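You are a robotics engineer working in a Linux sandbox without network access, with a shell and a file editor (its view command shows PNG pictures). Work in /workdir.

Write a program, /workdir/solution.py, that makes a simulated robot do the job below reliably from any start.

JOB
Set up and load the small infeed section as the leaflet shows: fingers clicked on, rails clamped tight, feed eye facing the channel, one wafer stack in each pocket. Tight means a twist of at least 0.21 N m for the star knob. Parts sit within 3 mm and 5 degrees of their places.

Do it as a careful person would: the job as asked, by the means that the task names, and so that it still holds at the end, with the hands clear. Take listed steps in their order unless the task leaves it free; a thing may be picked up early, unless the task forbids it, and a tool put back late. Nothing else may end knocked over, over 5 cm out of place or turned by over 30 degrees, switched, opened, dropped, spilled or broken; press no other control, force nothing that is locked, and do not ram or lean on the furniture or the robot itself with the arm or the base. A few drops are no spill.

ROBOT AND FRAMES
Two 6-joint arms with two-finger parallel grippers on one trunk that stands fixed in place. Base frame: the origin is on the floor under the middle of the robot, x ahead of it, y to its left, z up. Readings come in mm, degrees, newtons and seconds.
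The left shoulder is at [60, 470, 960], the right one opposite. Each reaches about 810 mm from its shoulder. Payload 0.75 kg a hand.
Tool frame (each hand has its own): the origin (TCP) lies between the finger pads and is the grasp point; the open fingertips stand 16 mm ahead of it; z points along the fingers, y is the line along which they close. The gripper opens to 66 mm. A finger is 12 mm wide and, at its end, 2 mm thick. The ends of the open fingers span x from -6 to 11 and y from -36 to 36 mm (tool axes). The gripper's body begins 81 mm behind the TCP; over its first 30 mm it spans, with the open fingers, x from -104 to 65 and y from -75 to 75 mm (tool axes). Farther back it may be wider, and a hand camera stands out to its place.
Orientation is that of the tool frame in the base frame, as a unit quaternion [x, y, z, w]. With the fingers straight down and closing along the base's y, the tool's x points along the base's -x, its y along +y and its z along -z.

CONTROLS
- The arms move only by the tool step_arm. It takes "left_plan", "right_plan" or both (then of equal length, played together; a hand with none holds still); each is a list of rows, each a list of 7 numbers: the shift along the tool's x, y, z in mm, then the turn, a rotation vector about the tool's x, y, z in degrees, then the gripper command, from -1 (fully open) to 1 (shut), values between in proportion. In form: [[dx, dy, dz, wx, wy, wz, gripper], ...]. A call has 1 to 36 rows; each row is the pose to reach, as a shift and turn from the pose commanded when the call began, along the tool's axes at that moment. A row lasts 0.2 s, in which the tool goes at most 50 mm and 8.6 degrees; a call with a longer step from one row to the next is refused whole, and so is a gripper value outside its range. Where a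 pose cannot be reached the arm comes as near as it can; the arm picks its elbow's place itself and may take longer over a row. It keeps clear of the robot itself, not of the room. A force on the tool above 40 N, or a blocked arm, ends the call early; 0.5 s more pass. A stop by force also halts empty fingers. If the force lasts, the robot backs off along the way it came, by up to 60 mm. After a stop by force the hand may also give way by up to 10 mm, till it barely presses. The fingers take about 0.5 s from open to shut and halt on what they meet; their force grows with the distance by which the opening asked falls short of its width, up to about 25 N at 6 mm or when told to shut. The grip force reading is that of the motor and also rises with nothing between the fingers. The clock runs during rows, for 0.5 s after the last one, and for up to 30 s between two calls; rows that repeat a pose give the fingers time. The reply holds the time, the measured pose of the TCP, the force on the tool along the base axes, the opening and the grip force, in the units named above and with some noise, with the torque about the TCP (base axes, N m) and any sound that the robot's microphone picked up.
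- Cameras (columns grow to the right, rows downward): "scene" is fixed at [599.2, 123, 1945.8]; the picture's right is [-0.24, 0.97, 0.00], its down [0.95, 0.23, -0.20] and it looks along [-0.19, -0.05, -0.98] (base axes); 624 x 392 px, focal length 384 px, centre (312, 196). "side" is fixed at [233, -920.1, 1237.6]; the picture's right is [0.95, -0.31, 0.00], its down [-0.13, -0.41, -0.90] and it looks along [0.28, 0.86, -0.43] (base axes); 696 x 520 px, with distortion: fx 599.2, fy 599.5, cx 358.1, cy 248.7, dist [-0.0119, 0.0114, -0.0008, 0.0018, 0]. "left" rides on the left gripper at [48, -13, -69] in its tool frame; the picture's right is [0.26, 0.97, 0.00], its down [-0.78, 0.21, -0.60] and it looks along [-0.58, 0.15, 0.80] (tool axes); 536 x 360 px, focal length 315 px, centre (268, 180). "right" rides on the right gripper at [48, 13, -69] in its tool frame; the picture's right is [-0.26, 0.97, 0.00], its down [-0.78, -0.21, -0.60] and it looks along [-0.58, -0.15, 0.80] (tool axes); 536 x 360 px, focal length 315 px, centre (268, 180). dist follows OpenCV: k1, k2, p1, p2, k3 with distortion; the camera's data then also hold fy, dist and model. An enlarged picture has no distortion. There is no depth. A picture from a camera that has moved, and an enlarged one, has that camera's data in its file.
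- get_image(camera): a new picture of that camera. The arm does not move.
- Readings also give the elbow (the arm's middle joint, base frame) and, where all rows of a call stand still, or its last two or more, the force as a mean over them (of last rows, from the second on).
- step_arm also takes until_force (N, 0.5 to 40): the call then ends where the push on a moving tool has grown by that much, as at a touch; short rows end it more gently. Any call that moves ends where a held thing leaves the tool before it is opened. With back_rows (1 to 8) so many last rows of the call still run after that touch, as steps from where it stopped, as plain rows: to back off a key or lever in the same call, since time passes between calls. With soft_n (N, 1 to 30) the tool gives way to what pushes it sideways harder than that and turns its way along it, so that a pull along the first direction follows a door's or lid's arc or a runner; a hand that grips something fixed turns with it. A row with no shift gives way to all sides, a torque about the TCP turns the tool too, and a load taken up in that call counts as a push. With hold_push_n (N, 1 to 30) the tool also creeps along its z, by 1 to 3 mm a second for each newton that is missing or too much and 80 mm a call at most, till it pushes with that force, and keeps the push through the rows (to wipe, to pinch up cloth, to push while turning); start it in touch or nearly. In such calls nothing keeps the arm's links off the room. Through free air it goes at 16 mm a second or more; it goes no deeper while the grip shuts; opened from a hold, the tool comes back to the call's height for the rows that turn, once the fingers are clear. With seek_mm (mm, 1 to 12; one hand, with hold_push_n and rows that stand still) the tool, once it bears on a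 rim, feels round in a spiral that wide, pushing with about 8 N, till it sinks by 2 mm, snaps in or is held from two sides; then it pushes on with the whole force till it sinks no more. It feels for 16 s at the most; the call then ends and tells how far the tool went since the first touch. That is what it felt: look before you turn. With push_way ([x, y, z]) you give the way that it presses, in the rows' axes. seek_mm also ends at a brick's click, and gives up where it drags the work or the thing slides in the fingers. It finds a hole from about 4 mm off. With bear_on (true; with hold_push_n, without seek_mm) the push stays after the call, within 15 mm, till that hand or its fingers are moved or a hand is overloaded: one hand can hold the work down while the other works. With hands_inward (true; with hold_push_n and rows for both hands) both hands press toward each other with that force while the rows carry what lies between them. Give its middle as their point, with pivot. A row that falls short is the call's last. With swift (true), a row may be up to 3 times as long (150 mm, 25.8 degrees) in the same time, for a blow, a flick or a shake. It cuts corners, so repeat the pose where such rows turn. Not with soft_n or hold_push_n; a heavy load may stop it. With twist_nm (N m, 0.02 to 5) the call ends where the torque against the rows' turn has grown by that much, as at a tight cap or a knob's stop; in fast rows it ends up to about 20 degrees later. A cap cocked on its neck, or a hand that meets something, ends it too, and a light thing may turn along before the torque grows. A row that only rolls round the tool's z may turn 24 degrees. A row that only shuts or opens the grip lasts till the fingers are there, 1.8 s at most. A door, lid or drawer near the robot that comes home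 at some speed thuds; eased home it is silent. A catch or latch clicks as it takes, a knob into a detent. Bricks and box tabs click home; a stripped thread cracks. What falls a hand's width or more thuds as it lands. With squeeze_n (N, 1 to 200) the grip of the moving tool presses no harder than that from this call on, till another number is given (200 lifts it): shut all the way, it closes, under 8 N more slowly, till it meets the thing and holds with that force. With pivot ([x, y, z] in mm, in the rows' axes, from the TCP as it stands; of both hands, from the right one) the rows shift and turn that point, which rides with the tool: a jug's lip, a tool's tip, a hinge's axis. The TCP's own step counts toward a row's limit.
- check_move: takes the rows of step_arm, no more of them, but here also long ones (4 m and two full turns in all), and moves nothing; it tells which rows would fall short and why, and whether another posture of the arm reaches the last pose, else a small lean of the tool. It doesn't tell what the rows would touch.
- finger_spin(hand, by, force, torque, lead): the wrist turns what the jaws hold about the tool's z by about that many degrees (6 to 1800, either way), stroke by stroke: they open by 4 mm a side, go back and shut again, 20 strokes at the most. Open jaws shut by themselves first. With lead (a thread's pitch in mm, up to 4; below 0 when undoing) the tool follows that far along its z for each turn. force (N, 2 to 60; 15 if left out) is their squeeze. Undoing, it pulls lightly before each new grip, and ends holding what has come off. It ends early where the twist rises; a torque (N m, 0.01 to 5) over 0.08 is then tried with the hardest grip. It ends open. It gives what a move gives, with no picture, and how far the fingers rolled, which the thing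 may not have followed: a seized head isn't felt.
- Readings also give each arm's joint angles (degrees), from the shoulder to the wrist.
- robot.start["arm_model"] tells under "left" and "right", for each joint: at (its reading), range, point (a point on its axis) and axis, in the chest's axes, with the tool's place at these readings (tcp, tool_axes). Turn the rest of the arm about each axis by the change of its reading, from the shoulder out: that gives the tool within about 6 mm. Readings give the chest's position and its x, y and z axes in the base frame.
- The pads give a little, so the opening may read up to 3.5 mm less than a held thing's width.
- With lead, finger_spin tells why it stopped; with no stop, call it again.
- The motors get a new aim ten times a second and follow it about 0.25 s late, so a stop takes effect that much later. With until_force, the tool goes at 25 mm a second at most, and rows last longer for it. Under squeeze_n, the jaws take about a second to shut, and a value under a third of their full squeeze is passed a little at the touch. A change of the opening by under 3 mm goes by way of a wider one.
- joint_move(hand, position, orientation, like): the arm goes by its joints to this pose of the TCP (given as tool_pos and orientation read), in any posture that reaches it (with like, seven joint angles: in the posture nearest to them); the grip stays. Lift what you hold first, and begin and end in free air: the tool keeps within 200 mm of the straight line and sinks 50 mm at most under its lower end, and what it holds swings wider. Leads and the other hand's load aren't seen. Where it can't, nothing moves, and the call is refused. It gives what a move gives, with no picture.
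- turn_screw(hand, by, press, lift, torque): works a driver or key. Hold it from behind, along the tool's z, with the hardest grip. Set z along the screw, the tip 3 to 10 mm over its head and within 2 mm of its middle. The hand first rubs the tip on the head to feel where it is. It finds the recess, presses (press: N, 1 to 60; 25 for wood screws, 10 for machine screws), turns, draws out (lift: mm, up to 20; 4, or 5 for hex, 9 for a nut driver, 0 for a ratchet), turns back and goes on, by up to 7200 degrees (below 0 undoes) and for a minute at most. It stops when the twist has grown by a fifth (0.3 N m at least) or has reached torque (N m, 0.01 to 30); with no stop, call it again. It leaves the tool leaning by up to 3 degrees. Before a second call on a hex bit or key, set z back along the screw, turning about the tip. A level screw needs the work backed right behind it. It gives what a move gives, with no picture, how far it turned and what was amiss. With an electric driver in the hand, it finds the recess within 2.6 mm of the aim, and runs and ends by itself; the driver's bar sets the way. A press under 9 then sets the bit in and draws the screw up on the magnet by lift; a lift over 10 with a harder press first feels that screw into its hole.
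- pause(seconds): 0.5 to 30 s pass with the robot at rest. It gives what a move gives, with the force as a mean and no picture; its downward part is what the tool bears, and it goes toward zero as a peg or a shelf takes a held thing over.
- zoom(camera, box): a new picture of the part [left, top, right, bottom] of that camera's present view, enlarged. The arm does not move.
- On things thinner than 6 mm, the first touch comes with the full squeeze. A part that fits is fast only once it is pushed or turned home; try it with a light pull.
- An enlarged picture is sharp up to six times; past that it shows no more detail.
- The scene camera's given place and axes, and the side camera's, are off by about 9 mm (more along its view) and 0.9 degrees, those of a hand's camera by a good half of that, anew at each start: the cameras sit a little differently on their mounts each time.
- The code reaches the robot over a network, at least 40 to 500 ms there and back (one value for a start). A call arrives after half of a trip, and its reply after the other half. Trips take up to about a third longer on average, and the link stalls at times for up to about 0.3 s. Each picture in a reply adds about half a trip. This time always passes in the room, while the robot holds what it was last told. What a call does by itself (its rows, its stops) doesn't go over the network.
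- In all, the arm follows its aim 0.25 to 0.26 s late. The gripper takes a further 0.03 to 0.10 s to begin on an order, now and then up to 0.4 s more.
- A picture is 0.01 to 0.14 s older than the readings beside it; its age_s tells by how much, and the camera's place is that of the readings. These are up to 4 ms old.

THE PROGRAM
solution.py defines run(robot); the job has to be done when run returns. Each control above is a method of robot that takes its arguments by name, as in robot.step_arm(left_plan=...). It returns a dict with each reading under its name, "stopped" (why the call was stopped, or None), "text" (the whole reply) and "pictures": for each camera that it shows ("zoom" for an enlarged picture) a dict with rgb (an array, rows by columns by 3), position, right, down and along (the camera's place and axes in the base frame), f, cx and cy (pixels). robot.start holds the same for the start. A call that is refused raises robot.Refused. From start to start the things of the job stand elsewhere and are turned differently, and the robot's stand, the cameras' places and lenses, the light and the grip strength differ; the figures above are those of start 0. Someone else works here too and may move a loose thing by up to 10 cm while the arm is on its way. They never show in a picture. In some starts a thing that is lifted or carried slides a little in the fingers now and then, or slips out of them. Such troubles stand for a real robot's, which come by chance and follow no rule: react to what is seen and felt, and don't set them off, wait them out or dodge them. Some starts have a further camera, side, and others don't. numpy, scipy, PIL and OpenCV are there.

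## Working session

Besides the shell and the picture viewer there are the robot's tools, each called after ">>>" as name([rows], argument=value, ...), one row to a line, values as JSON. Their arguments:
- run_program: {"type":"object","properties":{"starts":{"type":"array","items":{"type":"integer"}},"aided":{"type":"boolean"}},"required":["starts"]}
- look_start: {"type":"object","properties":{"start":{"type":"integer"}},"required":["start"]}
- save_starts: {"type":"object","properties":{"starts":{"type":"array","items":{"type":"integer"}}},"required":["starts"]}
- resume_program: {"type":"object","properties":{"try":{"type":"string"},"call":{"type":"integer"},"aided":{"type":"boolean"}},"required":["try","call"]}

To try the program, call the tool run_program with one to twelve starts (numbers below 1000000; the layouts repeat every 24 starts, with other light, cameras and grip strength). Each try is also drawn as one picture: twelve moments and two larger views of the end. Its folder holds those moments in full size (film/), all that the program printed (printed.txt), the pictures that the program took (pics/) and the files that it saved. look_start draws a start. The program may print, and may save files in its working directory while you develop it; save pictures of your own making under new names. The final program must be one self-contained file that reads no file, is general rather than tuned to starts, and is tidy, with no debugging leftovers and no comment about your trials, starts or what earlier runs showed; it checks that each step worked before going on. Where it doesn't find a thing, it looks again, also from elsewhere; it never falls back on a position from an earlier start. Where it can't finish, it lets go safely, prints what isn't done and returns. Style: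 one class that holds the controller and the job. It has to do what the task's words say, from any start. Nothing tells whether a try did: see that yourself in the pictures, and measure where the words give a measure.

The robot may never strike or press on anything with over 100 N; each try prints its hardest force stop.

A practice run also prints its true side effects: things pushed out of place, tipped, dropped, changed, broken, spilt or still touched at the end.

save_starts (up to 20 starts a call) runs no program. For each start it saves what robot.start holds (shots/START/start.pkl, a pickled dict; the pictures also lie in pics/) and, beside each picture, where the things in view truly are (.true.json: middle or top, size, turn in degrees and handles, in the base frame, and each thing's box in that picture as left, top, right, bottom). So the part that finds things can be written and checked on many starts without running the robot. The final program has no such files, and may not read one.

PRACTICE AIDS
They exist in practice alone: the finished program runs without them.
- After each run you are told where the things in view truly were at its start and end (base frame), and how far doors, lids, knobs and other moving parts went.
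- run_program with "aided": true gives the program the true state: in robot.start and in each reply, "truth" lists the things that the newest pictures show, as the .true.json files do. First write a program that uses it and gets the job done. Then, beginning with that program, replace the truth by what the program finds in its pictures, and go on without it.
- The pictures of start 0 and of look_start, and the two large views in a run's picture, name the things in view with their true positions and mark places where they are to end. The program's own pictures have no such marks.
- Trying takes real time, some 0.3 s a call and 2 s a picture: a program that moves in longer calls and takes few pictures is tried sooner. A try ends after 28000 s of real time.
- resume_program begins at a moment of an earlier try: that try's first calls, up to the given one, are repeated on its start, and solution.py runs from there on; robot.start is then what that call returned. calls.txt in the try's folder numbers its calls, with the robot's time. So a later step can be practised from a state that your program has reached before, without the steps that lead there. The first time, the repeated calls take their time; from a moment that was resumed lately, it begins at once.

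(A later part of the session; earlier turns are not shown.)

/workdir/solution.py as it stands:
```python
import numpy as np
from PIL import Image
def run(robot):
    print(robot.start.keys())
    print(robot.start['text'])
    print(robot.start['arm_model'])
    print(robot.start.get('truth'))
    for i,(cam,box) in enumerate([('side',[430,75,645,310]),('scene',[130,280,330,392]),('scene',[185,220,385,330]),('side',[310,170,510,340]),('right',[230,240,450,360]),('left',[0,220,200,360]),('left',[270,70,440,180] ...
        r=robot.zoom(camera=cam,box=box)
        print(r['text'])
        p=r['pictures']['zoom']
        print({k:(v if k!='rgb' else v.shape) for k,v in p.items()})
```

View /workdir/runs/002_start0/pics/001_zoom.png

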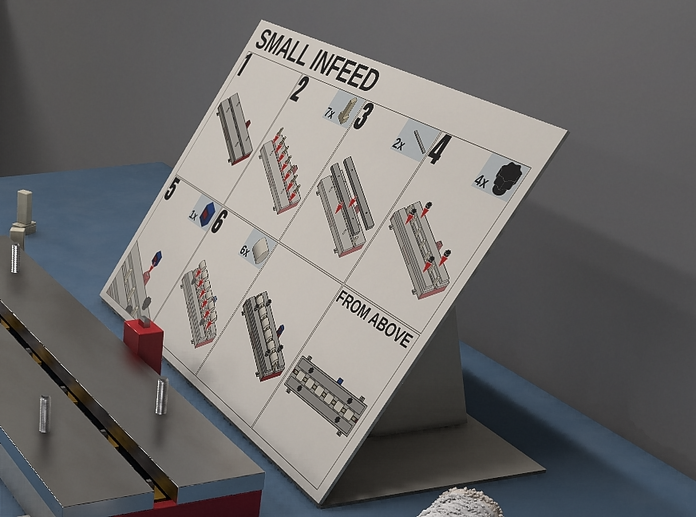

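View /workdir/runs/002_start0/pics/002_zoom.png

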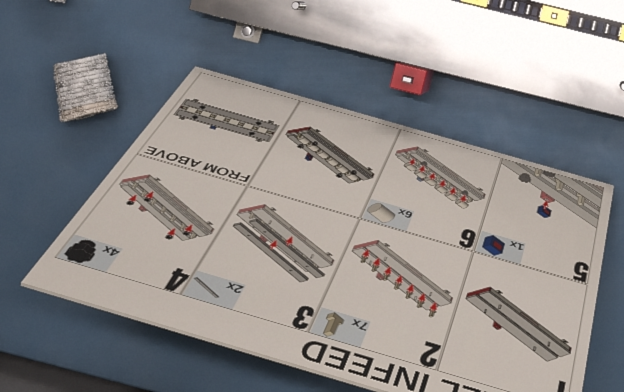

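View /workdir/runs/002_start0/pics/003_zoom.png

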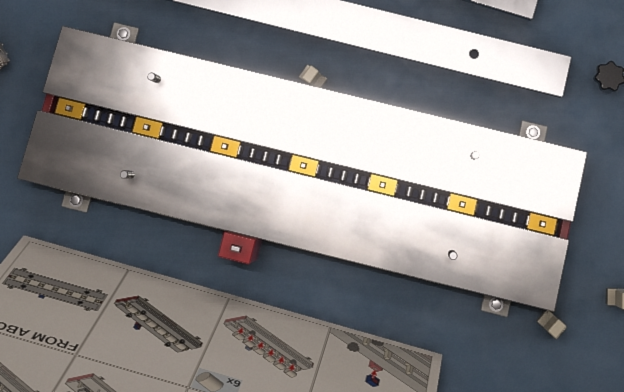

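View /workdir/runs/002_start0/pics/004_zoom.png

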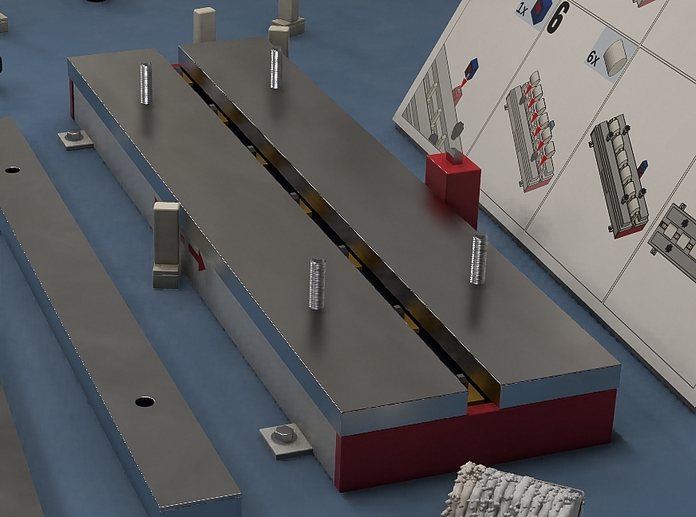

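View /workdir/runs/002_start0/pics/007_zoom.png

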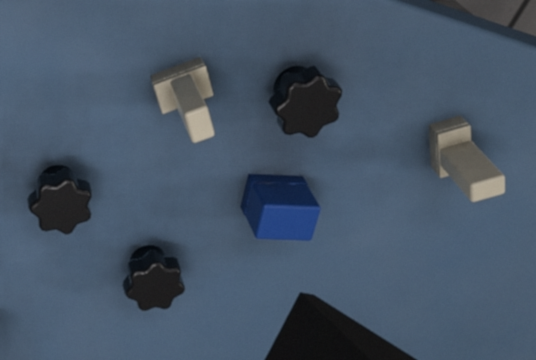

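View /workdir/runs/002_start0/film.png

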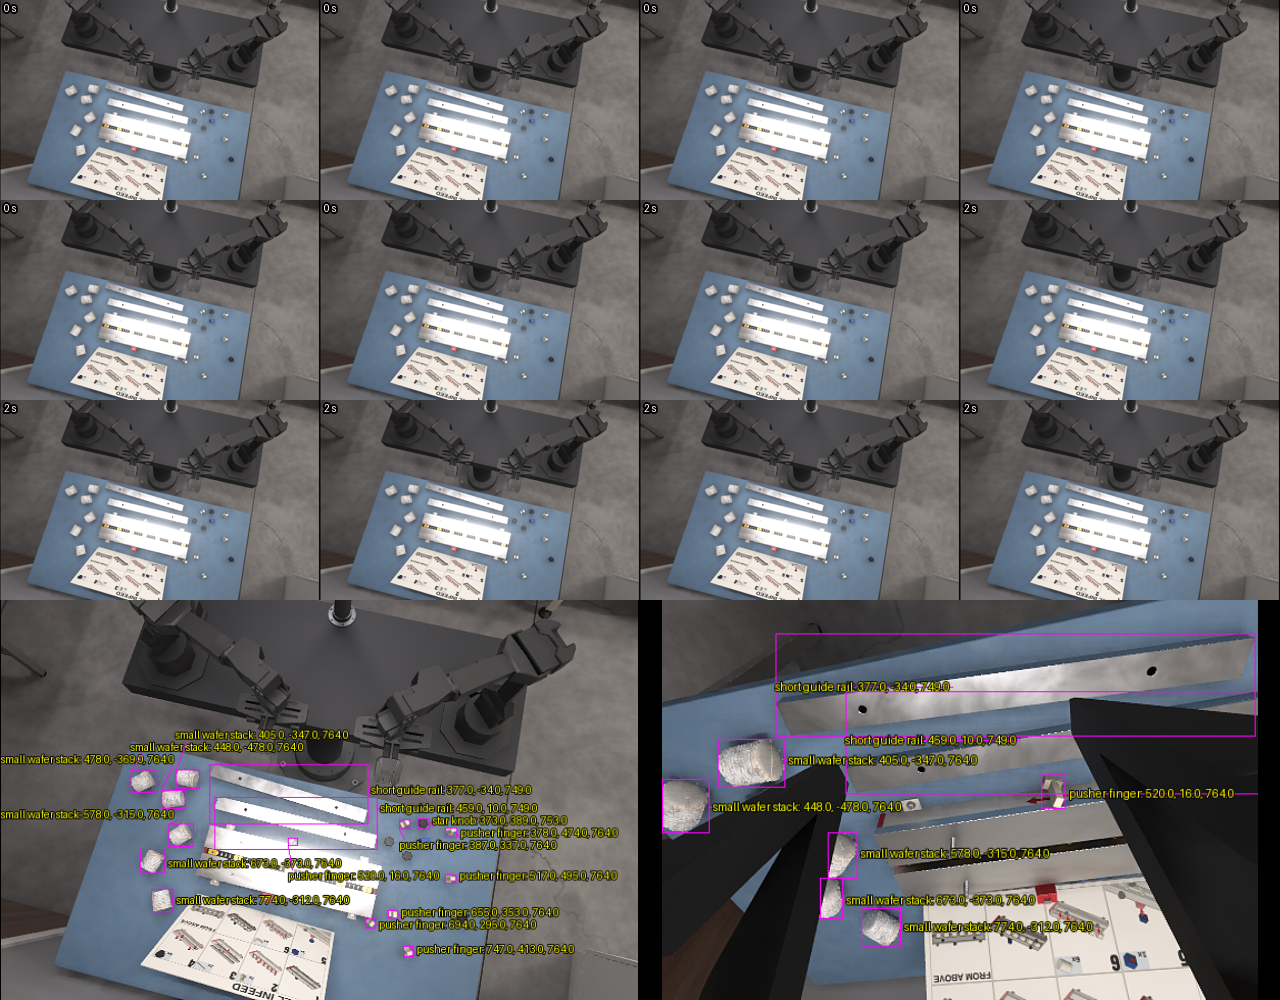

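```bash
cd /workdir; mkdir -p tmp; cat > tools_m.py <<'EOF'
import sys, numpy as np
from PIL import Image, ImageDraw
def montage(files, out, cols=3, scale=1.0, labels=None):
    ims=[Image.open(f).convert('RGB') if isinstance(f,str) else Image.fromarray(f) for f in files]
    ims=[im.resize((int(im.width*scale),int(im.height*scale)),Image.LANCZOS) for im in ims]
    w=max(i.width for i in ims); h=max(i.height for i in ims)
    rows=(len(ims)+cols-1)//cols
    M=Image.new('RGB',(w*cols,h*rows))
    d=ImageDraw.Draw(M)
    for k,im in enumerate(ims):
        M.paste(im,((k%cols)*w,(k//cols)*h))
        t=labels[k] if labels else (files[k][-40:] if isinstance(files[k],str) else str(k))
        d.text(((k%cols)*w+3,(k//cols)*h+3),t,fill=(255,255,0))
    M.save(out)
if __name__=='__main__':
    montage(sys.argv[4:],sys.argv[1],int(sys.argv[2]),float(sys.argv[3]))
EOF
python3 tools_m.py tmp/m1.png 3 1 $(for i in 0 1 2 3 4 5 6 7 8; do echo shots/$i/pics/000_scene.png; done)
python3 tools_m.py tmp/m2.png 3 1 $(for i in 9 10 11 12 13 14 15 16 17 18 19; do echo shots/$i/pics/000_scene.png; done)
python3 - <<'EOF'
import pickle,json,numpy as np
for i in range(20):
    s=pickle.load(open(f'shots/{i}/start.pkl','rb'))
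    print(i, s['left_tool_pos'],s['right_tool_pos'],s['chest position'],{k:(v['rgb'].shape[:2],np.round(v['position']).tolist(),v['f']) for k,v in s['pictures'].items() if k in('scene','left')})
    t=json.load(open(f'shots/{i}/pics/000_scene.true.json'))['things']
    print('   ',[(x['name'].split()[-1],[int(c) for c in x['centre']],int(x['yaw'])) for x in t if x['name'].split()[-1] in ('rail','knob','eye')], set((x['name'],tuple(x['size'])) for x in t))
EOF
```

```text
0 [294.1, 198.4, 1113.5] [282.7, -64.6, 1062.9] [0.1, -0.0, 960.0] {'scene': ((392, 624), [599.0, 123.0, 1946.0], 384.3), 'left': ((360, 536), [246.0, 185.0, 1183.0], 315.4)}
    [('rail', [377, -34, 749], -94), ('rail', [459, 10, 749], -90), ('knob', [373, 389, 753], 138)] {('short guide rail', (500.0, 40.0, 18.0)), ('small wafer stack', (52.0, 48.0, 48.0)), ('star knob', (30.0, 31.0, 27.0)), ('pusher finger', (24.0, 15.0, 49.0))}
1 [420.1, 391.0, 1035.0] [350.8, -47.4, 981.4] [0.0, 0.1, 960.1] {'scene': ((392, 624), [195.0, -110.0, 1911.0], 370.5), 'left': ((360, 536), [373.0, 378.0, 1105.0], 315.4)}
    [('rail', [301, -14, 749], -91), ('rail', [370, -16, 749], -90), ('knob', [492, 331, 753], -83)] {('short guide rail', (500.0, 40.0, 18.0)), ('small wafer stack', (52.0, 48.0, 48.0)), ('star knob', (30.0, 31.0, 27.0)), ('pusher finger', (24.0, 15.0, 49.0))}
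2 [419.7, 356.3, 1060.3] [350.7, -45.5, 980.7] [-0.1, -0.2, 959.9] {'scene': ((392, 624), [40.0, -100.0, 2284.0], 538.5), 'left': ((360, 536), [373.0, 344.0, 1130.0], 315.4)}
    [('rail', [336, -1, 749], -90), ('rail', [423, -38, 749], -92), ('knob', [340, 381, 753], 88)] {('short guide rail', (500.0, 40.0, 18.0)), ('small wafer stack', (52.0, 48.0, 48.0)), ('star knob', (30.0, 31.0, 27.0)), ('pusher finger', (24.0, 15.0, 49.0))}
3 [421.7, 317.6, 1047.3] [351.5, -37.6, 981.2] [-0.0, 0.1, 960.0] {'scene': ((392, 624), [165.0, -135.0, 1922.0], 495.7), 'left': ((360, 536), [374.0, 305.0, 1117.0], 315.4)}
    [('rail', [317, 49, 749], -90), ('rail', [413, 50, 749], -94), ('knob', [390, 522, 753], 141)] {('short guide rail', (500.0, 40.0, 18.0)), ('small wafer stack', (52.0, 48.0, 48.0)), ('star knob', (30.0, 31.0, 27.0)), ('pusher finger', (24.0, 15.0, 49.0))}
4 [329.3, 259.6, 1108.5] [353.2, -27.0, 1003.6] [0.1, -0.0, 960.0] {'scene': ((392, 624), [129.0, 427.0, 2190.0], 447.1), 'left': ((360, 536), [282.0, 247.0, 1178.0], 315.4)}
    [('rail', [330, -11, 749], -94), ('rail', [409, -24, 749], -90), ('knob', [675, 327, 753], -75)] {('short guide rail', (500.0, 40.0, 18.0)), ('small wafer stack', (52.0, 48.0, 48.0)), ('star knob', (30.0, 31.0, 27.0)), ('pusher finger', (24.0, 15.0, 49.0))}
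5 [342.1, 322.3, 1022.0] [286.3, -45.9, 1039.3] [0.1, -0.2, 960.0] {'scene': ((392, 624), [319.0, 427.0, 1853.0], 332.8), 'left': ((360, 536), [295.0, 309.0, 1092.0], 315.4)}
    [('rail', [384, 113, 749], -94), ('rail', [459, 26, 749], -90), ('knob', [639, 397, 753], -117)] {('short guide rail', (500.0, 40.0, 18.0)), ('small wafer stack', (52.0, 48.0, 48.0)), ('star knob', (30.0, 31.0, 27.0)), ('pusher finger', (24.0, 15.0, 49.0))}
6 [301.4, 186.4, 1111.0] [287.9, -36.0, 1041.1] [-0.1, 0.1, 959.9] {'scene': ((392, 624), [515.0, 23.0, 1999.0], 390.5), 'left': ((360, 536), [254.0, 173.0, 1181.0], 315.4)}
    [('rail', [271, -31, 749], -92), ('rail', [371, -101, 749], -90), ('knob', [644, 153, 753], -56)] {('short guide rail', (500.0, 40.0, 18.0)), ('small wafer stack', (52.0, 48.0, 48.0)), ('star knob', (30.0, 31.0, 27.0)), ('pusher finger', (24.0, 15.0, 49.0))}
7 [376.0, 251.6, 1027.5] [351.1, -43.8, 980.9] [-0.1, -0.0, 960.2] {'scene': ((392, 624), [278.0, 343.0, 1884.0], 335.4), 'left': ((360, 536), [328.0, 239.0, 1097.0], 315.4)}
    [('rail', [353, -16, 749], -90), ('rail', [409, 26, 749], -90), ('knob', [728, 316, 753], -53)] {('short guide rail', (500.0, 40.0, 18.0)), ('small wafer stack', (52.0, 48.0, 48.0)), ('star knob', (30.0, 31.0, 27.0)), ('pusher finger', (24.0, 15.0, 49.0))}
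8 [445.8, 379.3, 1023.8] [351.6, -36.7, 979.9] [0.0, 0.0, 960.0] {'scene': ((392, 624), [184.0, -136.0, 1940.0], 387.3), 'left': ((360, 536), [398.0, 366.0, 1094.0], 315.4)}
    [('rail', [283, 0, 749], -90), ('rail', [360, -14, 749], -93), ('knob', [421, 498, 753], 145)] {('short guide rail', (500.0, 40.0, 18.0)), ('small wafer stack', (52.0, 48.0, 48.0)), ('star knob', (30.0, 31.0, 27.0)), ('pusher finger', (24.0, 15.0, 49.0))}
9 [333.8, 252.7, 1087.7] [340.6, -95.3, 981.0] [-0.1, -0.0, 960.1] {'scene': ((392, 624), [45.0, 19.0, 2267.0], 538.5), 'left': ((360, 536), [287.0, 239.0, 1157.0], 315.4)}
    [('rail', [344, -28, 749], -91), ('rail', [410, -113, 749], -89), ('knob', [702, 443, 753], -116)] {('short guide rail', (500.0, 40.0, 18.0)), ('small wafer stack', (52.0, 48.0, 48.0)), ('star knob', (30.0, 31.0, 27.0)), ('pusher finger', (24.0, 15.0, 49.0))}
10 [394.8, 386.3, 1077.6] [289.5, -13.0, 1049.7] [0.1, 0.1, 960.0] {'scene': ((392, 624), [180.0, -32.0, 1932.0], 442.5), 'left': ((360, 536), [348.0, 374.0, 1148.0], 315.4)}
    [('rail', [342, 123, 749], -91), ('rail', [425, 5, 749], -94), ('knob', [488, 481, 753], 38)] {('short guide rail', (500.0, 40.0, 18.0)), ('small wafer stack', (52.0, 48.0, 48.0)), ('star knob', (30.0, 31.0, 27.0)), ('pusher finger', (24.0, 15.0, 49.0))}
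11 [316.8, 158.5, 1068.7] [344.6, -80.2, 1011.3] [0.1, -0.0, 960.1] {'scene': ((392, 624), [22.0, 205.0, 2308.0], 477.6), 'left': ((360, 536), [270.0, 145.0, 1138.0], 315.4)}
    [('rail', [342, -45, 749], -90), ('rail', [409, -5, 749], -91), ('knob', [384, 358, 753], -36)] {('short guide rail', (500.0, 40.0, 18.0)), ('small wafer stack', (52.0, 48.0, 48.0)), ('star knob', (30.0, 31.0, 27.0)), ('pusher finger', (24.0, 15.0, 49.0))}
12 [331.1, 127.2, 1057.5] [369.7, -194.9, 1029.8] [-0.1, 0.1, 960.1] {'scene': ((392, 624), [582.0, -173.0, 1972.0], 409.4), 'left': ((360, 536), [284.0, 114.0, 1127.0], 315.4)}
    [('rail', [342, -137, 749], -88), ('rail', [409, -124, 749], -90), ('knob', [590, 206, 753], -56)] {('short guide rail', (500.0, 40.0, 18.0)), ('small wafer stack', (52.0, 48.0, 48.0)), ('star knob', (30.0, 31.0, 27.0)), ('pusher finger', (24.0, 15.0, 49.0))}
13 [316.7, 159.0, 1056.2] [335.0, -115.0, 1035.0] [0.3, -0.0, 960.0] {'scene': ((392, 624), [568.0, -16.0, 1931.0], 461.9), 'left': ((360, 536), [270.0, 146.0, 1126.0], 315.4)}
    [('rail', [340, 35, 749], -89), ('rail', [409, 4, 749], -92), ('knob', [426, 330, 753], -167)] {('short guide rail', (500.0, 40.0, 18.0)), ('small wafer stack', (52.0, 48.0, 48.0)), ('star knob', (30.0, 31.0, 27.0)), ('pusher finger', (24.0, 15.0, 49.0))}
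14 [390.1, 401.6, 1073.4] [352.9, -20.3, 980.8] [-0.0, 0.0, 959.8] {'scene': ((392, 624), [605.0, -50.0, 1980.0], 399.5), 'left': ((360, 536), [342.0, 389.0, 1143.0], 315.4)}
    [('rail', [339, 97, 749], -92), ('rail', [418, 30, 749], -89), ('knob', [494, 383, 753], 59)] {('short guide rail', (500.0, 40.0, 18.0)), ('small wafer stack', (52.0, 48.0, 48.0)), ('star knob', (30.0, 31.0, 27.0)), ('pusher finger', (24.0, 15.0, 49.0))}
15 [378.5, 297.0, 1048.6] [346.2, -73.8, 981.0] [0.1, 0.0, 959.9] {'scene': ((392, 624), [805.0, -812.0, 1477.0], 430.2), 'left': ((360, 536), [331.0, 284.0, 1118.0], 315.4)}
    [('rail', [282, -28, 749], -86), ('rail', [373, -71, 749], -91), ('knob', [572, 445, 753], -178)] {('short guide rail', (500.0, 40.0, 18.0)), ('small wafer stack', (52.0, 48.0, 48.0)), ('star knob', (30.0, 31.0, 27.0)), ('pusher finger', (24.0, 15.0, 49.0))}
16 [372.4, 190.6, 1003.6] [272.1, -99.2, 1068.5] [0.0, -0.1, 960.0] {'scene': ((392, 624), [52.0, 58.0, 2262.0], 538.5), 'left': ((360, 536), [325.0, 178.0, 1073.0], 315.4)}
    [('rail', [338, -91, 749], -92), ('rail', [411, -17, 749], -89), ('knob', [503, 350, 753], -104)] {('short guide rail', (500.0, 40.0, 18.0)), ('small wafer stack', (52.0, 48.0, 48.0)), ('star knob', (30.0, 31.0, 27.0)), ('pusher finger', (24.0, 15.0, 49.0))}
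17 [302.5, 184.2, 1101.8] [339.3, -101.3, 1019.4] [0.0, -0.1, 960.1] {'scene': ((392, 624), [71.0, -265.0, 1895.0], 448.4), 'left': ((360, 536), [256.0, 171.0, 1171.0], 315.4)}
    [('rail', [273, -62, 749], -92), ('rail', [378, 13, 749], -87), ('knob', [431, 313, 753], 127)] {('short guide rail', (500.0, 40.0, 18.0)), ('small wafer stack', (52.0, 48.0, 48.0)), ('star knob', (30.0, 31.0, 27.0)), ('pusher finger', (24.0, 15.0, 49.0))}
18 [367.1, 201.9, 1035.6] [331.2, -126.1, 1039.0] [-0.1, 0.1, 960.0] {'scene': ((392, 624), [493.0, -91.0, 2293.0], 538.5), 'left': ((360, 536), [320.0, 188.0, 1105.0], 315.4)}
    [('rail', [291, -110, 749], -92), ('rail', [359, -74, 749], -90), ('knob', [616, 294, 753], -61)] {('short guide rail', (500.0, 40.0, 18.0)), ('small wafer stack', (52.0, 48.0, 48.0)), ('star knob', (30.0, 31.0, 27.0)), ('pusher finger', (24.0, 15.0, 49.0))}
19 [318.2, 156.7, 1030.1] [332.2, -122.6, 1013.2] [0.1, -0.0, 959.9] {'scene': ((392, 624), [695.0, -820.0, 1599.0], 433.1), 'left': ((360, 536), [271.0, 143.0, 1100.0], 315.4)}
    [('rail', [291, -55, 749], -87), ('rail', [373, -89, 749], -88), ('knob', [373, 409, 753], 70)] {('short guide rail', (500.0, 40.0, 18.0)), ('small wafer stack', (52.0, 48.0, 48.0)), ('star knob', (30.0, 31.0, 27.0)), ('pusher finger', (24.0, 15.0, 49.0))}
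```

View /workdir/tmp/m1.png

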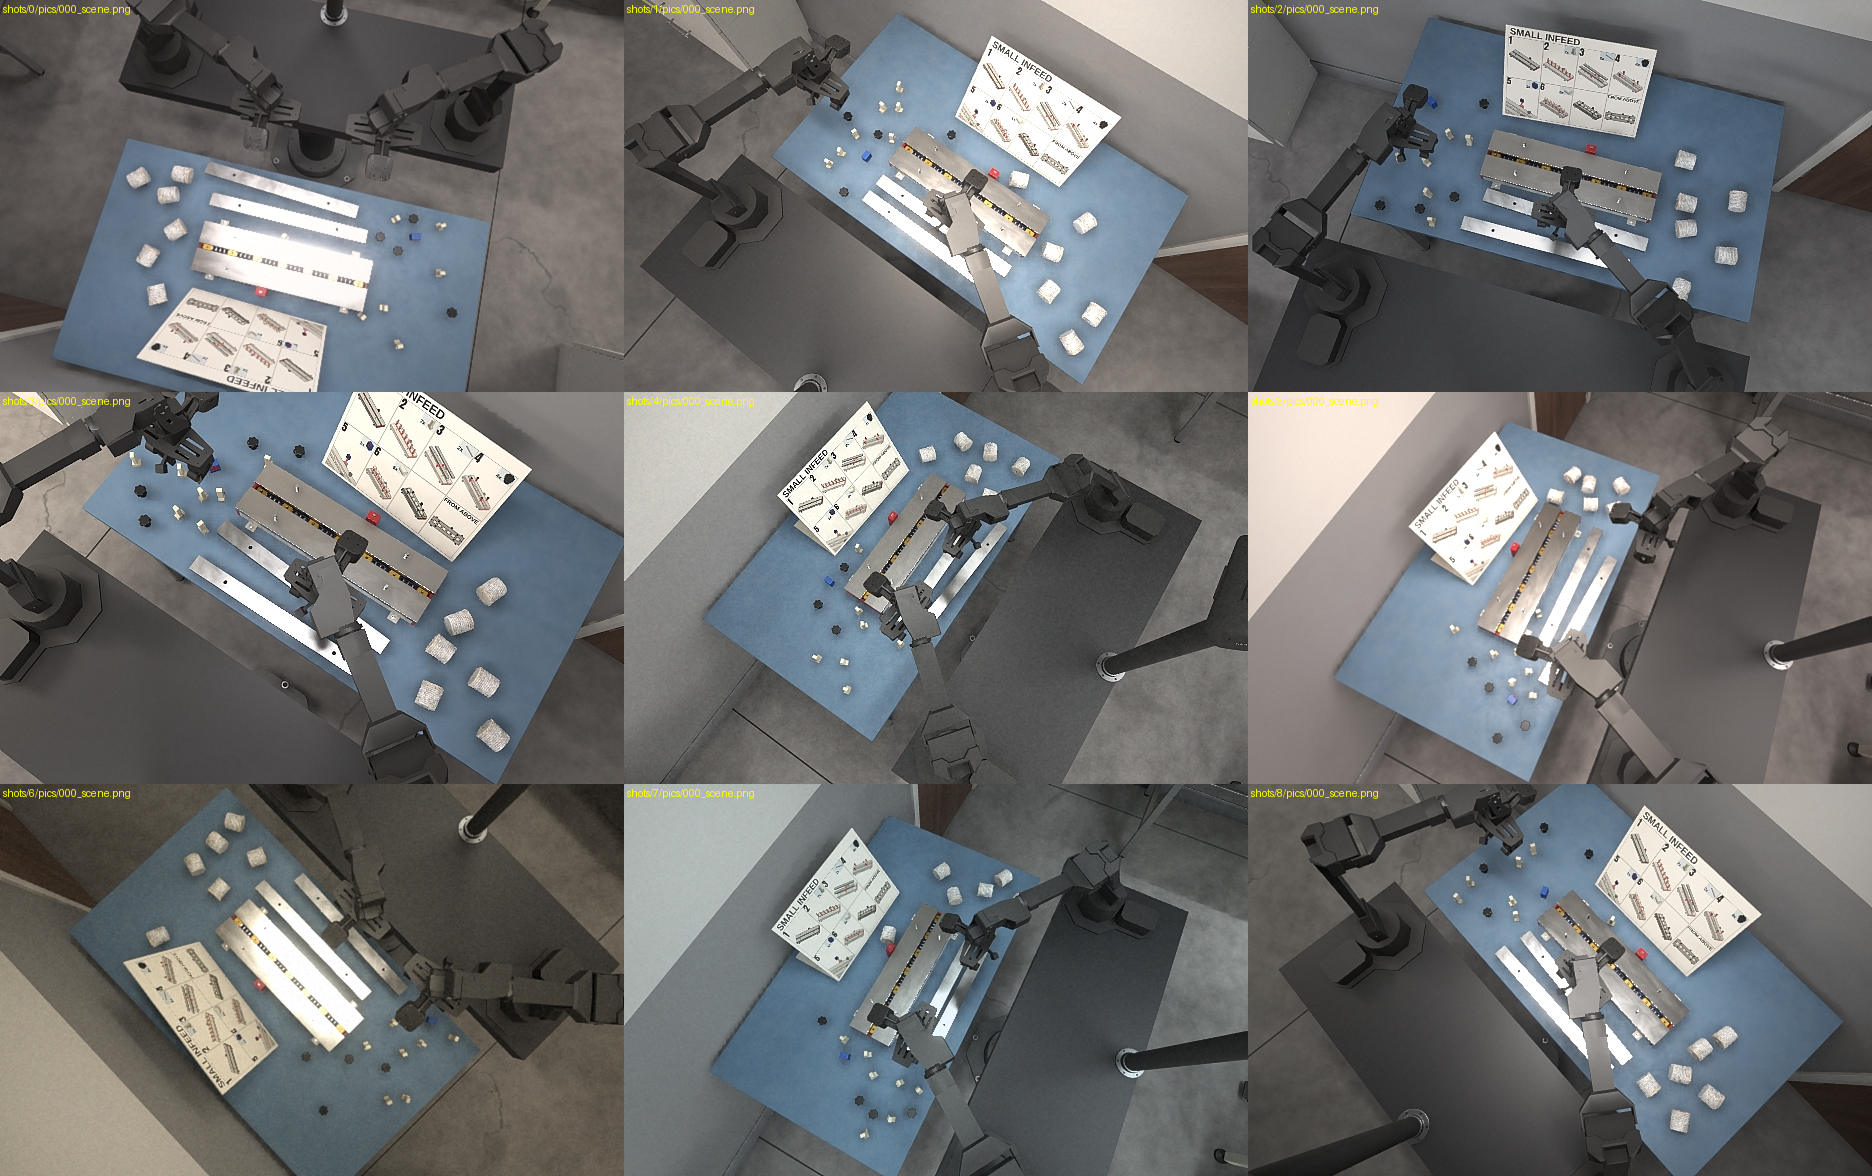

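View /workdir/tmp/m2.png

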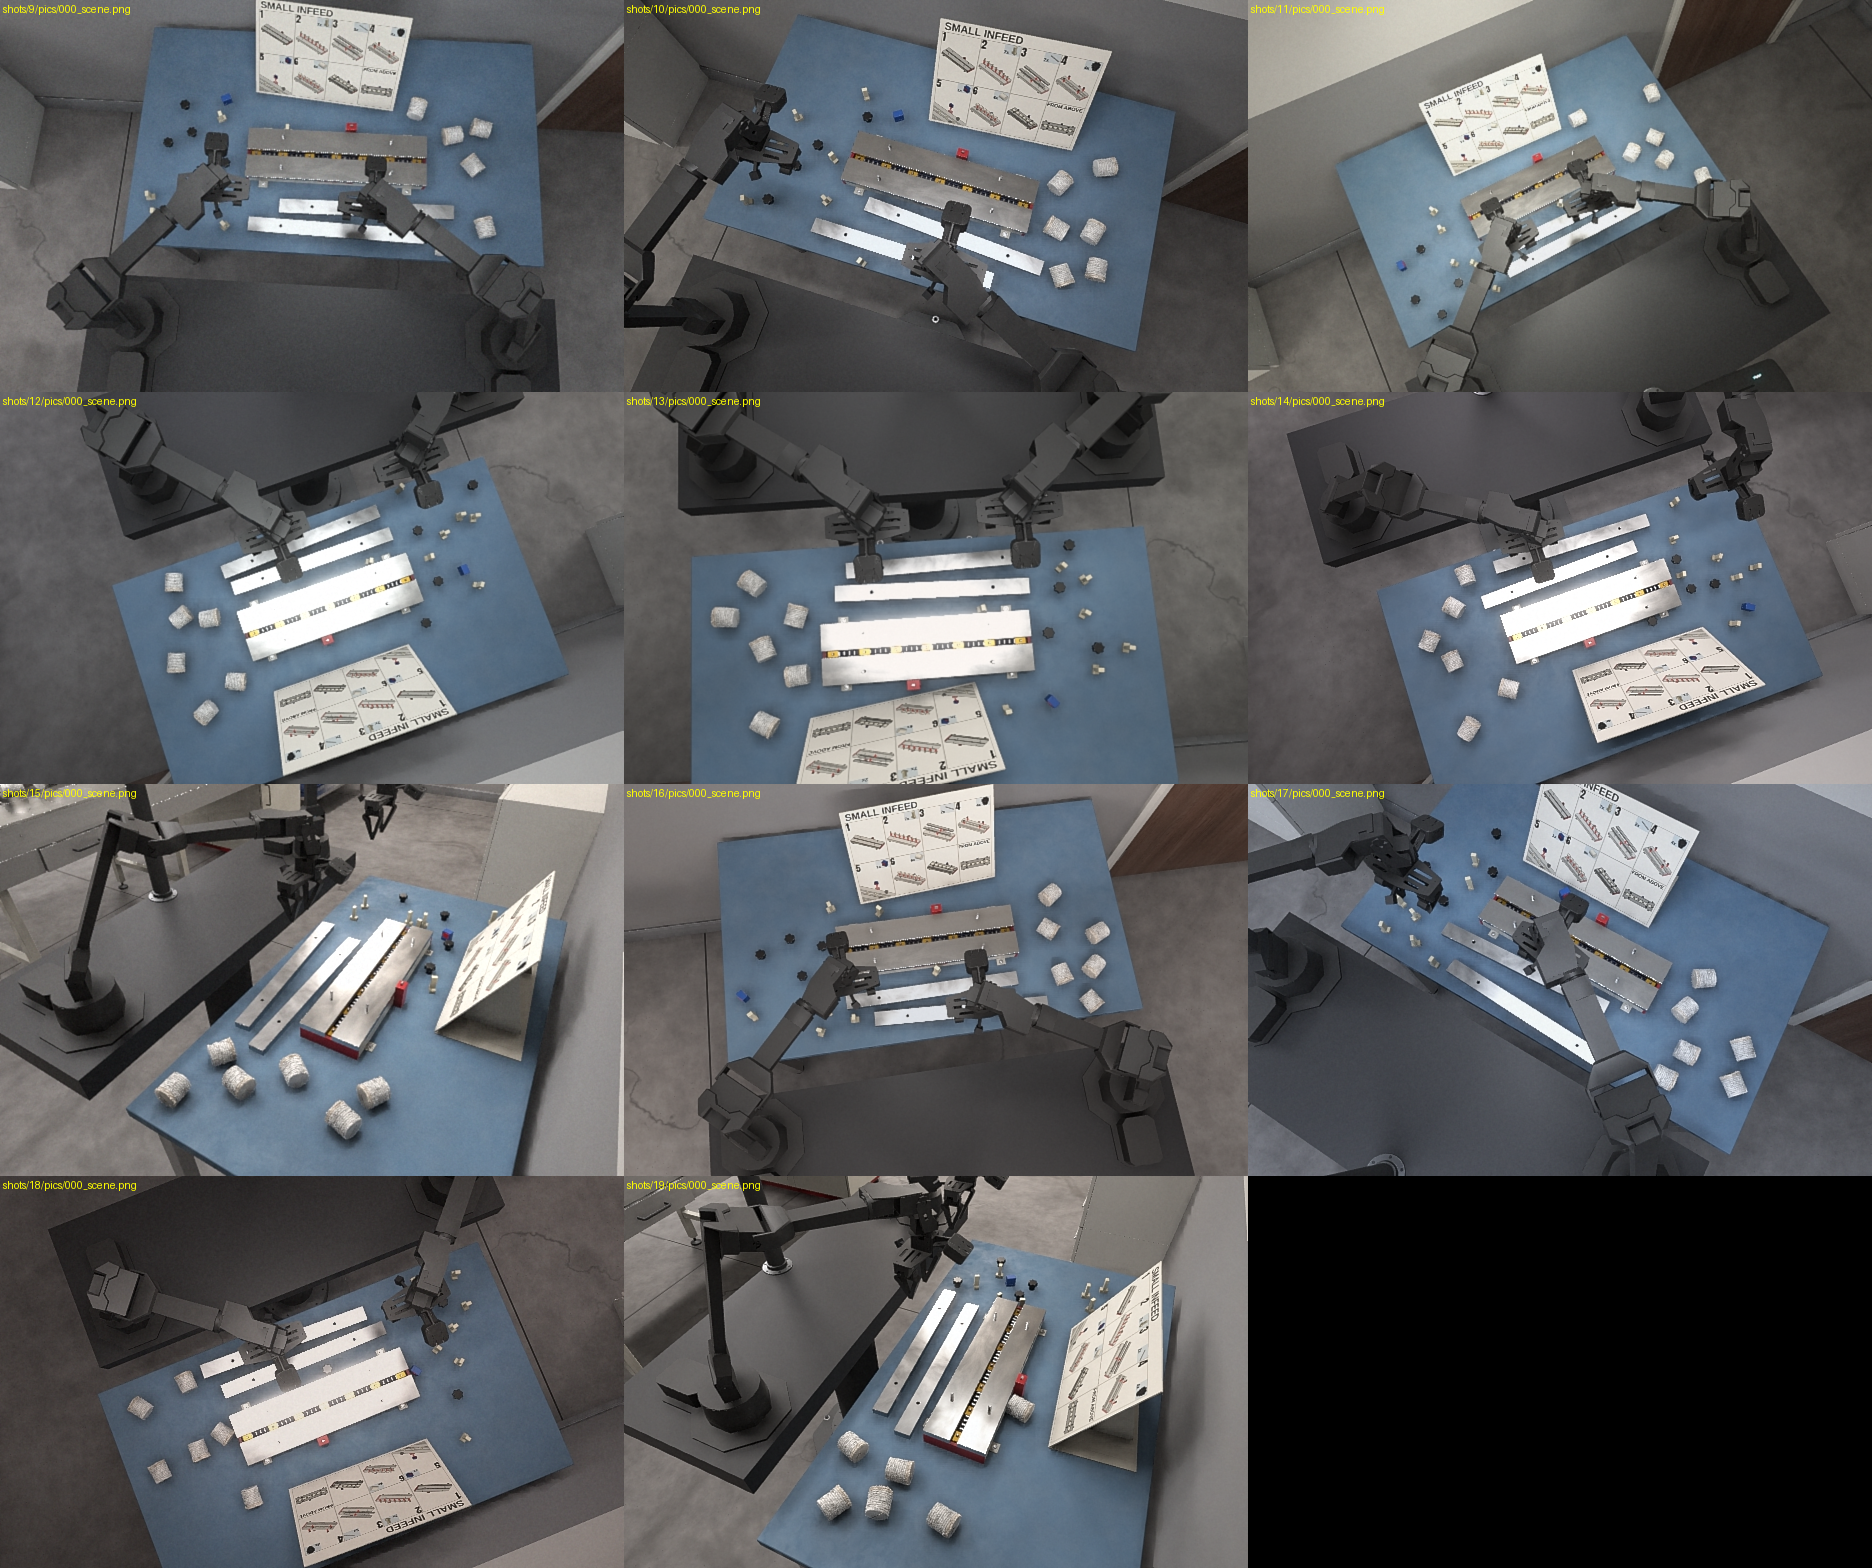

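```bash
cd /workdir; mkdir -p dev; cat > dev/base0.py <<'EOF'
import numpy as np, pickle
from scipy.spatial.transform import Rotation as Rot
np.set_printoptions(precision=2,suppress=True,linewidth=200)
DOWN=np.diag([-1.,1.,-1.])
def Rz(d): return Rot.from_euler('z',d,degrees=True).as_matrix()
def Ry(d): return Rot.from_euler('y',d,degrees=True).as_matrix()
def Rx(d): return Rot.from_euler('x',d,degrees=True).as_matrix()
class B:
    def __init__(s,robot):
        s.r=robot; s.last=robot.start
        s.cmd={h:s.pose(h) for h in('left','right')}
        s.g={h:-1. for h in s.cmd}
    def pose(s,h):
        return np.array(s.last[h+'_tool_pos'],float),Rot.from_quat(s.last[h+'_orientation']).as_matrix()
    def move(s,h,p=None,R=None,g=None,step=45,hold=0,**kw):
        p0,R0=s.cmd[h]
        p=p0 if p is None else np.array(p,float); R=R0 if R is None else R
        if g is not None: s.g[h]=g
        d=R0.T@(p-p0); w=Rot.from_matrix(R0.T@R).as_rotvec(degrees=True)
        n=int(max(1,np.ceil(np.linalg.norm(d)/step),np.ceil(np.linalg.norm(w)/8)))
        rows=[[*(d*k/n),*(w*k/n),s.g[h]] for k in range(1,n+1)]
        rows+= [rows[-1]]*hold
        rows=[[float(x) for x in r] for r in rows]
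        s.last=s.r.step_arm(**{h+'_plan':rows},**kw)
        s.cmd[h]=(p,R)
        pm,Rm=s.pose(h)
        print(h,'t',s.last['time_s'],'cmd',p,'err',pm-p,'rot',Rot.from_matrix(Rm@R.T).as_rotvec(degrees=True),'F',s.last[h+'_force'],'T',s.last[h+'_torque'],'op',s.last[h+'_opening'],s.last['stopped'],list(s.last['pictures']))
        return s.last
    def zoom_at(s,cam,P,mag):
        pic=s.r.get_image(camera=cam)['pictures'][cam] if cam not in s.last['pictures'] else s.last['pictures'][cam]
        s.last['pictures'][cam]=pic
        d=np.array(P)-pic['position']
        u=pic['cx']+pic['f']*(d@pic['right'])/(d@pic['along']); v=pic['cy']+pic['f']*(d@pic['down'])/(d@pic['along'])
        H,W=pic['rgb'].shape[:2]; w=W/mag/2; h=H/mag/2
        u=np.clip(u,w,W-w); v=np.clip(v,h,H-h)
        return s.r.zoom(camera=cam,box=[int(u-w),int(v-h),int(u+w),int(v+h)])
EOF
cat dev/base0.py > solution.py; cat >> solution.py <<'EOF'
def run(robot):
    b=B(robot)
    r=b.move('left',[300,400,1050],DOWN)
    print(r['text'])
    r=b.move('right',[560,0,1050],Ry(-25)@DOWN)
    print(r['text'], r.keys())
    print([t['name'] for t in r.get('truth',[])])
    r=robot.get_image(camera='right')
    print(r['text'], r.keys())
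    print(r.get('truth'))
    for v in (70,150):
      for u in (130,210,290,370):
        r=robot.zoom(camera='right',box=[u-10,v-10,u+134-10,v+90-10])
    r=b.move('left',[400,400,880],DOWN)
    r=robot.get_image(camera='left')
    print(r.get('truth'))
EOF
```

```text
(no output)
```

>>> run_program(starts=[0], aided=true)

```text
start 0: the program ran to its end; ended at 7 s after 13 calls; force stops 0; side effects: none; picture: runs/003_start0/film.png
truly, at the start (base frame, mm): short guide rail middle [377.0, -34.0, 749.0], turned -94.0 degrees; short guide rail middle [459.0, 10.0, 749.0], turned -90.0 degrees; small wafer stack middle [578.0, -315.0, 764.0], turned -43.0 degrees; small wafer stack middle [478.0, -369.0, 764.0], turned 111.0 degrees; small wafer stack middle [448.0, -478.0, 764.0], turned -47.0 degrees; small wafer stack middle [405.0, -347.0, 764.0], turned -89.0 degrees; small wafer stack middle [774.0, -312.0, 764.0], turned -152.0 degrees; small wafer stack middle [673.0, -373.0, 764.0], turned -14.0 degrees; pusher finger middle [655.0, 353.0, 764.0], turned -80.0 degrees; pusher finger middle [517.0, 495.0, 764.0], turned 12.0 degrees; pusher finger middle [747.0, 413.0, 764.0], turned 25.0 degrees; pusher finger middle [694.0, 295.0, 764.0], turned 61.0 degrees; pusher finger middle [378.0, 474.0, 764.0], turned -145.0 degrees; pusher finger middle [387.0, 337.0, 764.0], turned 129.0 degrees; pusher finger middle [520.0, 16.0, 764.0], turned 68.0 degrees; star knob middle [373.0, 389.0, 753.0], turned 138.0 degrees
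truly, at the end (base frame, mm): short guide rail middle [377.0, -34.0, 749.0], turned -94.0 degrees; short guide rail middle [459.0, 10.0, 749.0], turned -90.0 degrees; small wafer stack middle [578.0, -315.0, 764.0], turned -43.0 degrees; small wafer stack middle [478.0, -369.0, 764.0], turned 111.0 degrees; small wafer stack middle [448.0, -478.0, 764.0], turned -47.0 degrees; small wafer stack middle [405.0, -347.0, 764.0], turned -89.0 degrees; small wafer stack middle [774.0, -312.0, 764.0], turned -152.0 degrees; small wafer stack middle [673.0, -373.0, 764.0], turned -14.0 degrees; pusher finger middle [655.0, 353.0, 764.0], turned -80.0 degrees; pusher finger middle [517.0, 495.0, 764.0], turned 12.0 degrees; pusher finger middle [747.0, 413.0, 764.0], turned 25.0 degrees; pusher finger middle [694.0, 295.0, 764.0], turned 61.0 degrees; pusher finger middle [378.0, 474.0, 764.0], turned -145.0 degrees; pusher finger middle [387.0, 337.0, 764.0], turned 129.0 degrees; pusher finger middle [520.0, 16.0, 764.0], turned 68.0 degrees; star knob middle [373.0, 389.0, 753.0], turned 138.0 degrees
8.0, 'tilt': 0, 'foot_top_z': [740.0, 767.0]}]
left t 7.0 cmd [400. 400. 880.] err [-3.1 -2.5  3.4] rot [-0.23  0.23  0.23] F [-9.5, 0.8, 0.6] T [0.15, 0.28, -0.05] op 66.0 None []
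[{'name': 'short guide rail', 'centre': [377.0, -34.0, 749.0], 'size': [500.0, 40.0, 18.0], 'yaw': -94.0, 'tilt': 0, 'foot_top_z': [740.0, 758.0]}, {'name': 'short guide rail', 'centre': [459.0, 10.0, 749.0], 'size': [500.0, 40.0, 18.0], 'yaw': -90.0, 'tilt': 0, 'foot_top_z': [740.0, 758.0]}, {'name': 'small wafer stack', 'centre': [578.0, -315.0, 764.0], 'size': [52.0, 48.0, 48.0], 'yaw': -43.0, 'tilt': 0, 'foot_top_z': [740.0, 788.0]}, {'name': 'small wafer stack', 'centre': [478.0, -369.0, 764.0], 'size': [52.0, 48.0, 48.0], 'yaw': 111.0, 'tilt': 0, 'foot_top_z': [740.0, 788.0]}, {'name': 'small wafer stack', 'centre': [448.0, -478.0, 764.0], 'size': [52.0, 48.0, 48.0], 'yaw': -47.0, 'tilt': 0, 'foot_top_z': [740.0, 788.0]}, {'name': 'small wafer stack', 'centre': [405.0, -347.0, 764.0], 'size': [52.0, 48.0, 48.0], 'yaw': -89.0, 'tilt': 0, 'foot_top_z': [740.0, 788.0]}, {'name': 'small wafer stack', 'centre': [774.0, -312.0, 764.0], 'size': [52.0, 48.0, 48.0], 'yaw': -152.0, 'tilt': 0, 'foot_top_z': [740.0, 788.0]}, {'name': 'small wafer stack', 'centre': [673.0, -373.0, 764.0], 'size': [52.0, 48.0, 48.0], 'yaw': -14.0, 'tilt': 0, 'foot_top_z': [740.0, 788.0]}, {'name': 'pusher finger', 'centre': [655.0, 353.0, 764.0], 'size': [24.0, 15.0, 49.0], 'yaw': -80.0, 'tilt': 0, 'foot_top_z': [740.0, 789.0]}, {'name': 'pusher finger', 'centre': [517.0, 495.0, 764.0], 'size': [24.0, 15.0, 49.0], 'yaw': 12.0, 'tilt': 0, 'foot_top_z': [740.0, 789.0]}, {'name': 'pusher finger', 'centre': [747.0, 413.0, 764.0], 'size': [24.0, 15.0, 49.0], 'yaw': 25.0, 'tilt': 0, 'foot_top_z': [740.0, 789.0]}, {'name': 'pusher finger', 'centre': [694.0, 295.0, 764.0], 'size': [24.0, 15.0, 49.0], 'yaw': 61.0, 'tilt': 0, 'foot_top_z': [740.0, 789.0]}, {'name': 'pusher finger', 'centre': [378.0, 474.0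, 764.0], 'size': [24.0, 15.0, 49.0], 'yaw': -145.0, 'tilt': 0, 'foot_top_z': [740.0, 789.0]}, {'name': 'pusher finger', 'centre': [387.0, 337.0, 764.0], 'size': [24.0, 15.0, 49.0], 'yaw': 129.0, 'tilt': 0, 'foot_top_z': [740.0, 789.0]}, {'name': 'pusher finger', 'centre': [520.0, 16.0, 764.0], 'size': [24.0, 15.0, 49.0], 'yaw': 68.0, 'tilt': 0, 'foot_top_z': [740.0, 789.0]}, {'name': 'star knob', 'centre': [373.0, 389.0, 753.0], 'size': [30.0, 31.0, 27.0], 'yaw': 138.0, 'tilt': 0, 'foot_top_z': [740.0, 767.0]}]
```

```bash
cd /workdir; cut -c1-700 runs/003_start0/printed.txt; ls runs/003_start0/pics; cat runs/003_start0/calls.txt; python3 tools_m.py tmp/m1.png 4 0.9 runs/003_start0/pics/*zoom.png;  python3 tools_m.py tmp/m2.png 2 1.5 $(ls runs/003_start0/pics/*{right,left}.png | grep -v 000_)
```

```text
left t 1.6 cmd [ 300.  400. 1050.] err [ 1.2 -0.4 -2.4] rot [0.   0.69 0.11] F [10.2, -3.0, 5.4] T [0.08, 0.3, 0.02] op 66.0 None []
time_s: 1.6
left_tool_pos: [301.2, 399.6, 1047.6]
left_orientation: [-0.001, 1.0, 0.0, -0.006]
left_force: [10.2, -3.0, 5.4]
left_torque: [0.08, 0.3, 0.02]
left_opening: 66.0
left_gripper_force: 0.0
left_joint angles: [16.1, -19.9, 0.0, 112.7, 0.2, 87.9, 16.2]
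left_elbow: [16.0, 483.0, 1262.1]
right_tool_pos: [282.8, -64.6, 1062.9]
right_orientation: [-0.001, 1.0, -0.005, -0.004]
right_force: [0.8, 2.4, 1.3]
right_torque: [-0.1, 0.11, -0.03]
right_opening: 66.0
right_gripper_force: 0.0
right_joint angles: [61.2, 22.3, 0.0, 58.6, 0.1, 99.9, 61.0]
right_elbow: [141.0, -322.0, 1215.0]
left joints allow a turn about the tool's z of: [190.0, -160.0]
chest position: [0.1, -0.0, 960.0]
chest axes: [[1.0, 0.0, 0.0], [0.0, 1.0, 0.0], [0.0, 0.0, 1.0]]
right t 3.1 cmd [ 560.    0. 1050.] err [-160.9  -35.3    7.7] rot [ 0.36 14.67 -0.04] F [-5.7, -7.2, -1.8] T [0.39, -0.17, 0.08] op 66.0 None []
time_s: 3.1
left_tool_pos: [300.9, 401.1, 1046.9]
left_orientation: [-0.003, 1.0, 0.0, -0.006]
left_force: [10.5, -4.6, 5.2]
left_torque: [0.17, 0.34, 0.03]
left_opening: 66.0
left_gripper_force: 0.1
left_joint angles: [15.8, -20.0, 0.0, 113.0, 0.3, 87.7, 16.0]
left_elbow: [15.0, 482.9, 1261.8]
right_tool_pos: [399.1, -35.3, 1057.7]
right_orientation: [0.001, 0.996, 0.003, 0.09]
right_force: [-5.7, -7.2, -1.8]
right_torque: [0.39, -0.17, 0.08]
right_opening: 66.0
right_gripper_force: 0.1
right_joint angles: [55.0, 48.0, 0.0, 14.6, -8.7, 111.0, 51.4]
right_elbow: [211.0, -255.0, 1116.1]
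right hand out of reach, approached as far as the arm can: row 4 (row 4: the arm is stretched; short by 42.0 mm and 4.0 degrees)
right joints allow a turn about the tool's z of: [120.0, -220.0]
chest position: [0.1, -0.0, 960.0]
chest axes: [[1.0, 0.0, 0.0], [0.0, 1.0, 0.0], [0.0, 0.0, 1.0]] dict_keys(['stopped', 'text', 'time_s', 'left_tool_pos', 'left_orientation', 'left_force', 'left_torque', 'left_opening', 'left_gripper_force', 'left_joint angles', 'left_elbow', 'right_tool_pos', 'right_orientation', 'right_force', 'right_torque', 'right_opening', 'right_gripper_force', 'right_joint angles', 'right_elbow', 'right hand out of reach, approached as far as the arm can', "right joints allow a turn about the tool's z of", 'chest position', 'chest axes', 'truth', 'pictures'])
['short guide rail', 'short guide rail', 'small wafer stack', 'small wafer stack', 'small wafer stack', 'small wafer stack', 'small wafer stack', 'small wafer stack', 'pusher finger', 'pusher finger', 'pusher finger', 'pusher finger', 'pusher finger', 'pusher finger', 'pusher finger', 'star knob']
taken dict_keys(['stopped', 'text', 'taken', 'truth', 'pictures'])
[{'name': 'short guide rail', 'centre': [377.0, -34.0, 749.0], 'size': [500.0, 40.0, 18.0], 'yaw': -94.0, 'tilt': 0, 'foot_top_z': [740.0, 758.0]}, {'name': 'short guide rail', 'centre': [459.0, 10.0, 749.0], 'size': [500.0, 40.0, 18.0], 'yaw': -90.0, 'tilt': 0, 'foot_top_z': [740.0, 758.0]}, {'name': 'small wafer stack', 'centre': [578.0, -315.0, 764.0], 'size': [52.0, 48.0, 48.0], 'yaw': -43.0, 'tilt': 0, 'foot_top_z': [740.0, 788.0]}, {'name': 'small wafer stack', 'centre': [478.0, -369.0, 764.0], 'size': [52.0, 48.0, 48.0], 'yaw': 111.0, 'tilt': 0, 'foot_top_z': [740.0, 788.0]}, {'name': 'small wafer stack', 'centre': [448.0, -478.0, 764.0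], 'size': [52.0, 48.0, 48.0], 'yaw': -47.0, 'til
left t 7.0 cmd [400. 400. 880.] err [-3.1 -2.5  3.4] rot [-0.23  0.23  0.23] F [-9.5, 0.8, 0.6] T [0.15, 0.28, -0.05] op 66.0 None []
[{'name': 'short guide rail', 'centre': [377.0, -34.0, 749.0], 'size': [500.0, 40.0, 18.0], 'yaw': -94.0, 'tilt': 0, 'foot_top_z': [740.0, 758.0]}, {'name': 'short guide rail', 'centre': [459.0, 10.0, 749.0], 'size': [500.0, 40.0, 18.0], 'yaw': -90.0, 'tilt': 0, 'foot_top_z': [740.0, 758.0]}, {'name': 'small wafer stack', 'centre': [578.0, -315.0, 764.0], 'size': [52.0, 48.0, 48.0], 'yaw': -43.0, 'tilt': 0, 'foot_top_z': [740.0, 788.0]}, {'name': 'small wafer stack', 'centre': [478.0, -369.0, 764.0], 'size': [52.0, 48.0, 48.0], 'yaw': 111.0, 'tilt': 0, 'foot_top_z': [740.0, 788.0]}, {'name': 'small wafer stack', 'centre': [448.0, -478.0, 764.0], 'size': [52.0, 48.0, 48.0], 'yaw': -47.0, 'til
000_left.json
000_left.png
000_right.json
000_right.png
000_scene.json
000_scene.png
000_side.json
000_side.png
003_right.json
003_right.png
004_zoom.json
004_zoom.png
005_zoom.json
005_zoom.png
006_zoom.json
006_zoom.png
007_zoom.json
007_zoom.png
008_zoom.json
008_zoom.png
009_zoom.json
009_zoom.png
010_zoom.json
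010_zoom.png
012_zoom.json
012_zoom.png
014_left.json
014_left.png
1 1.6 s step_arm
2 3.1 s step_arm
3 3.3 s get_image
4 3.6 s zoom
5 3.9 s zoom
6 4.1 s zoom
7 4.3 s zoom
8 4.6 s zoom
9 4.8 s zoom
10 5.0 s zoom
11 5.3 s zoom
12 7.0 s step_arm
13 7.2 s get_image
```

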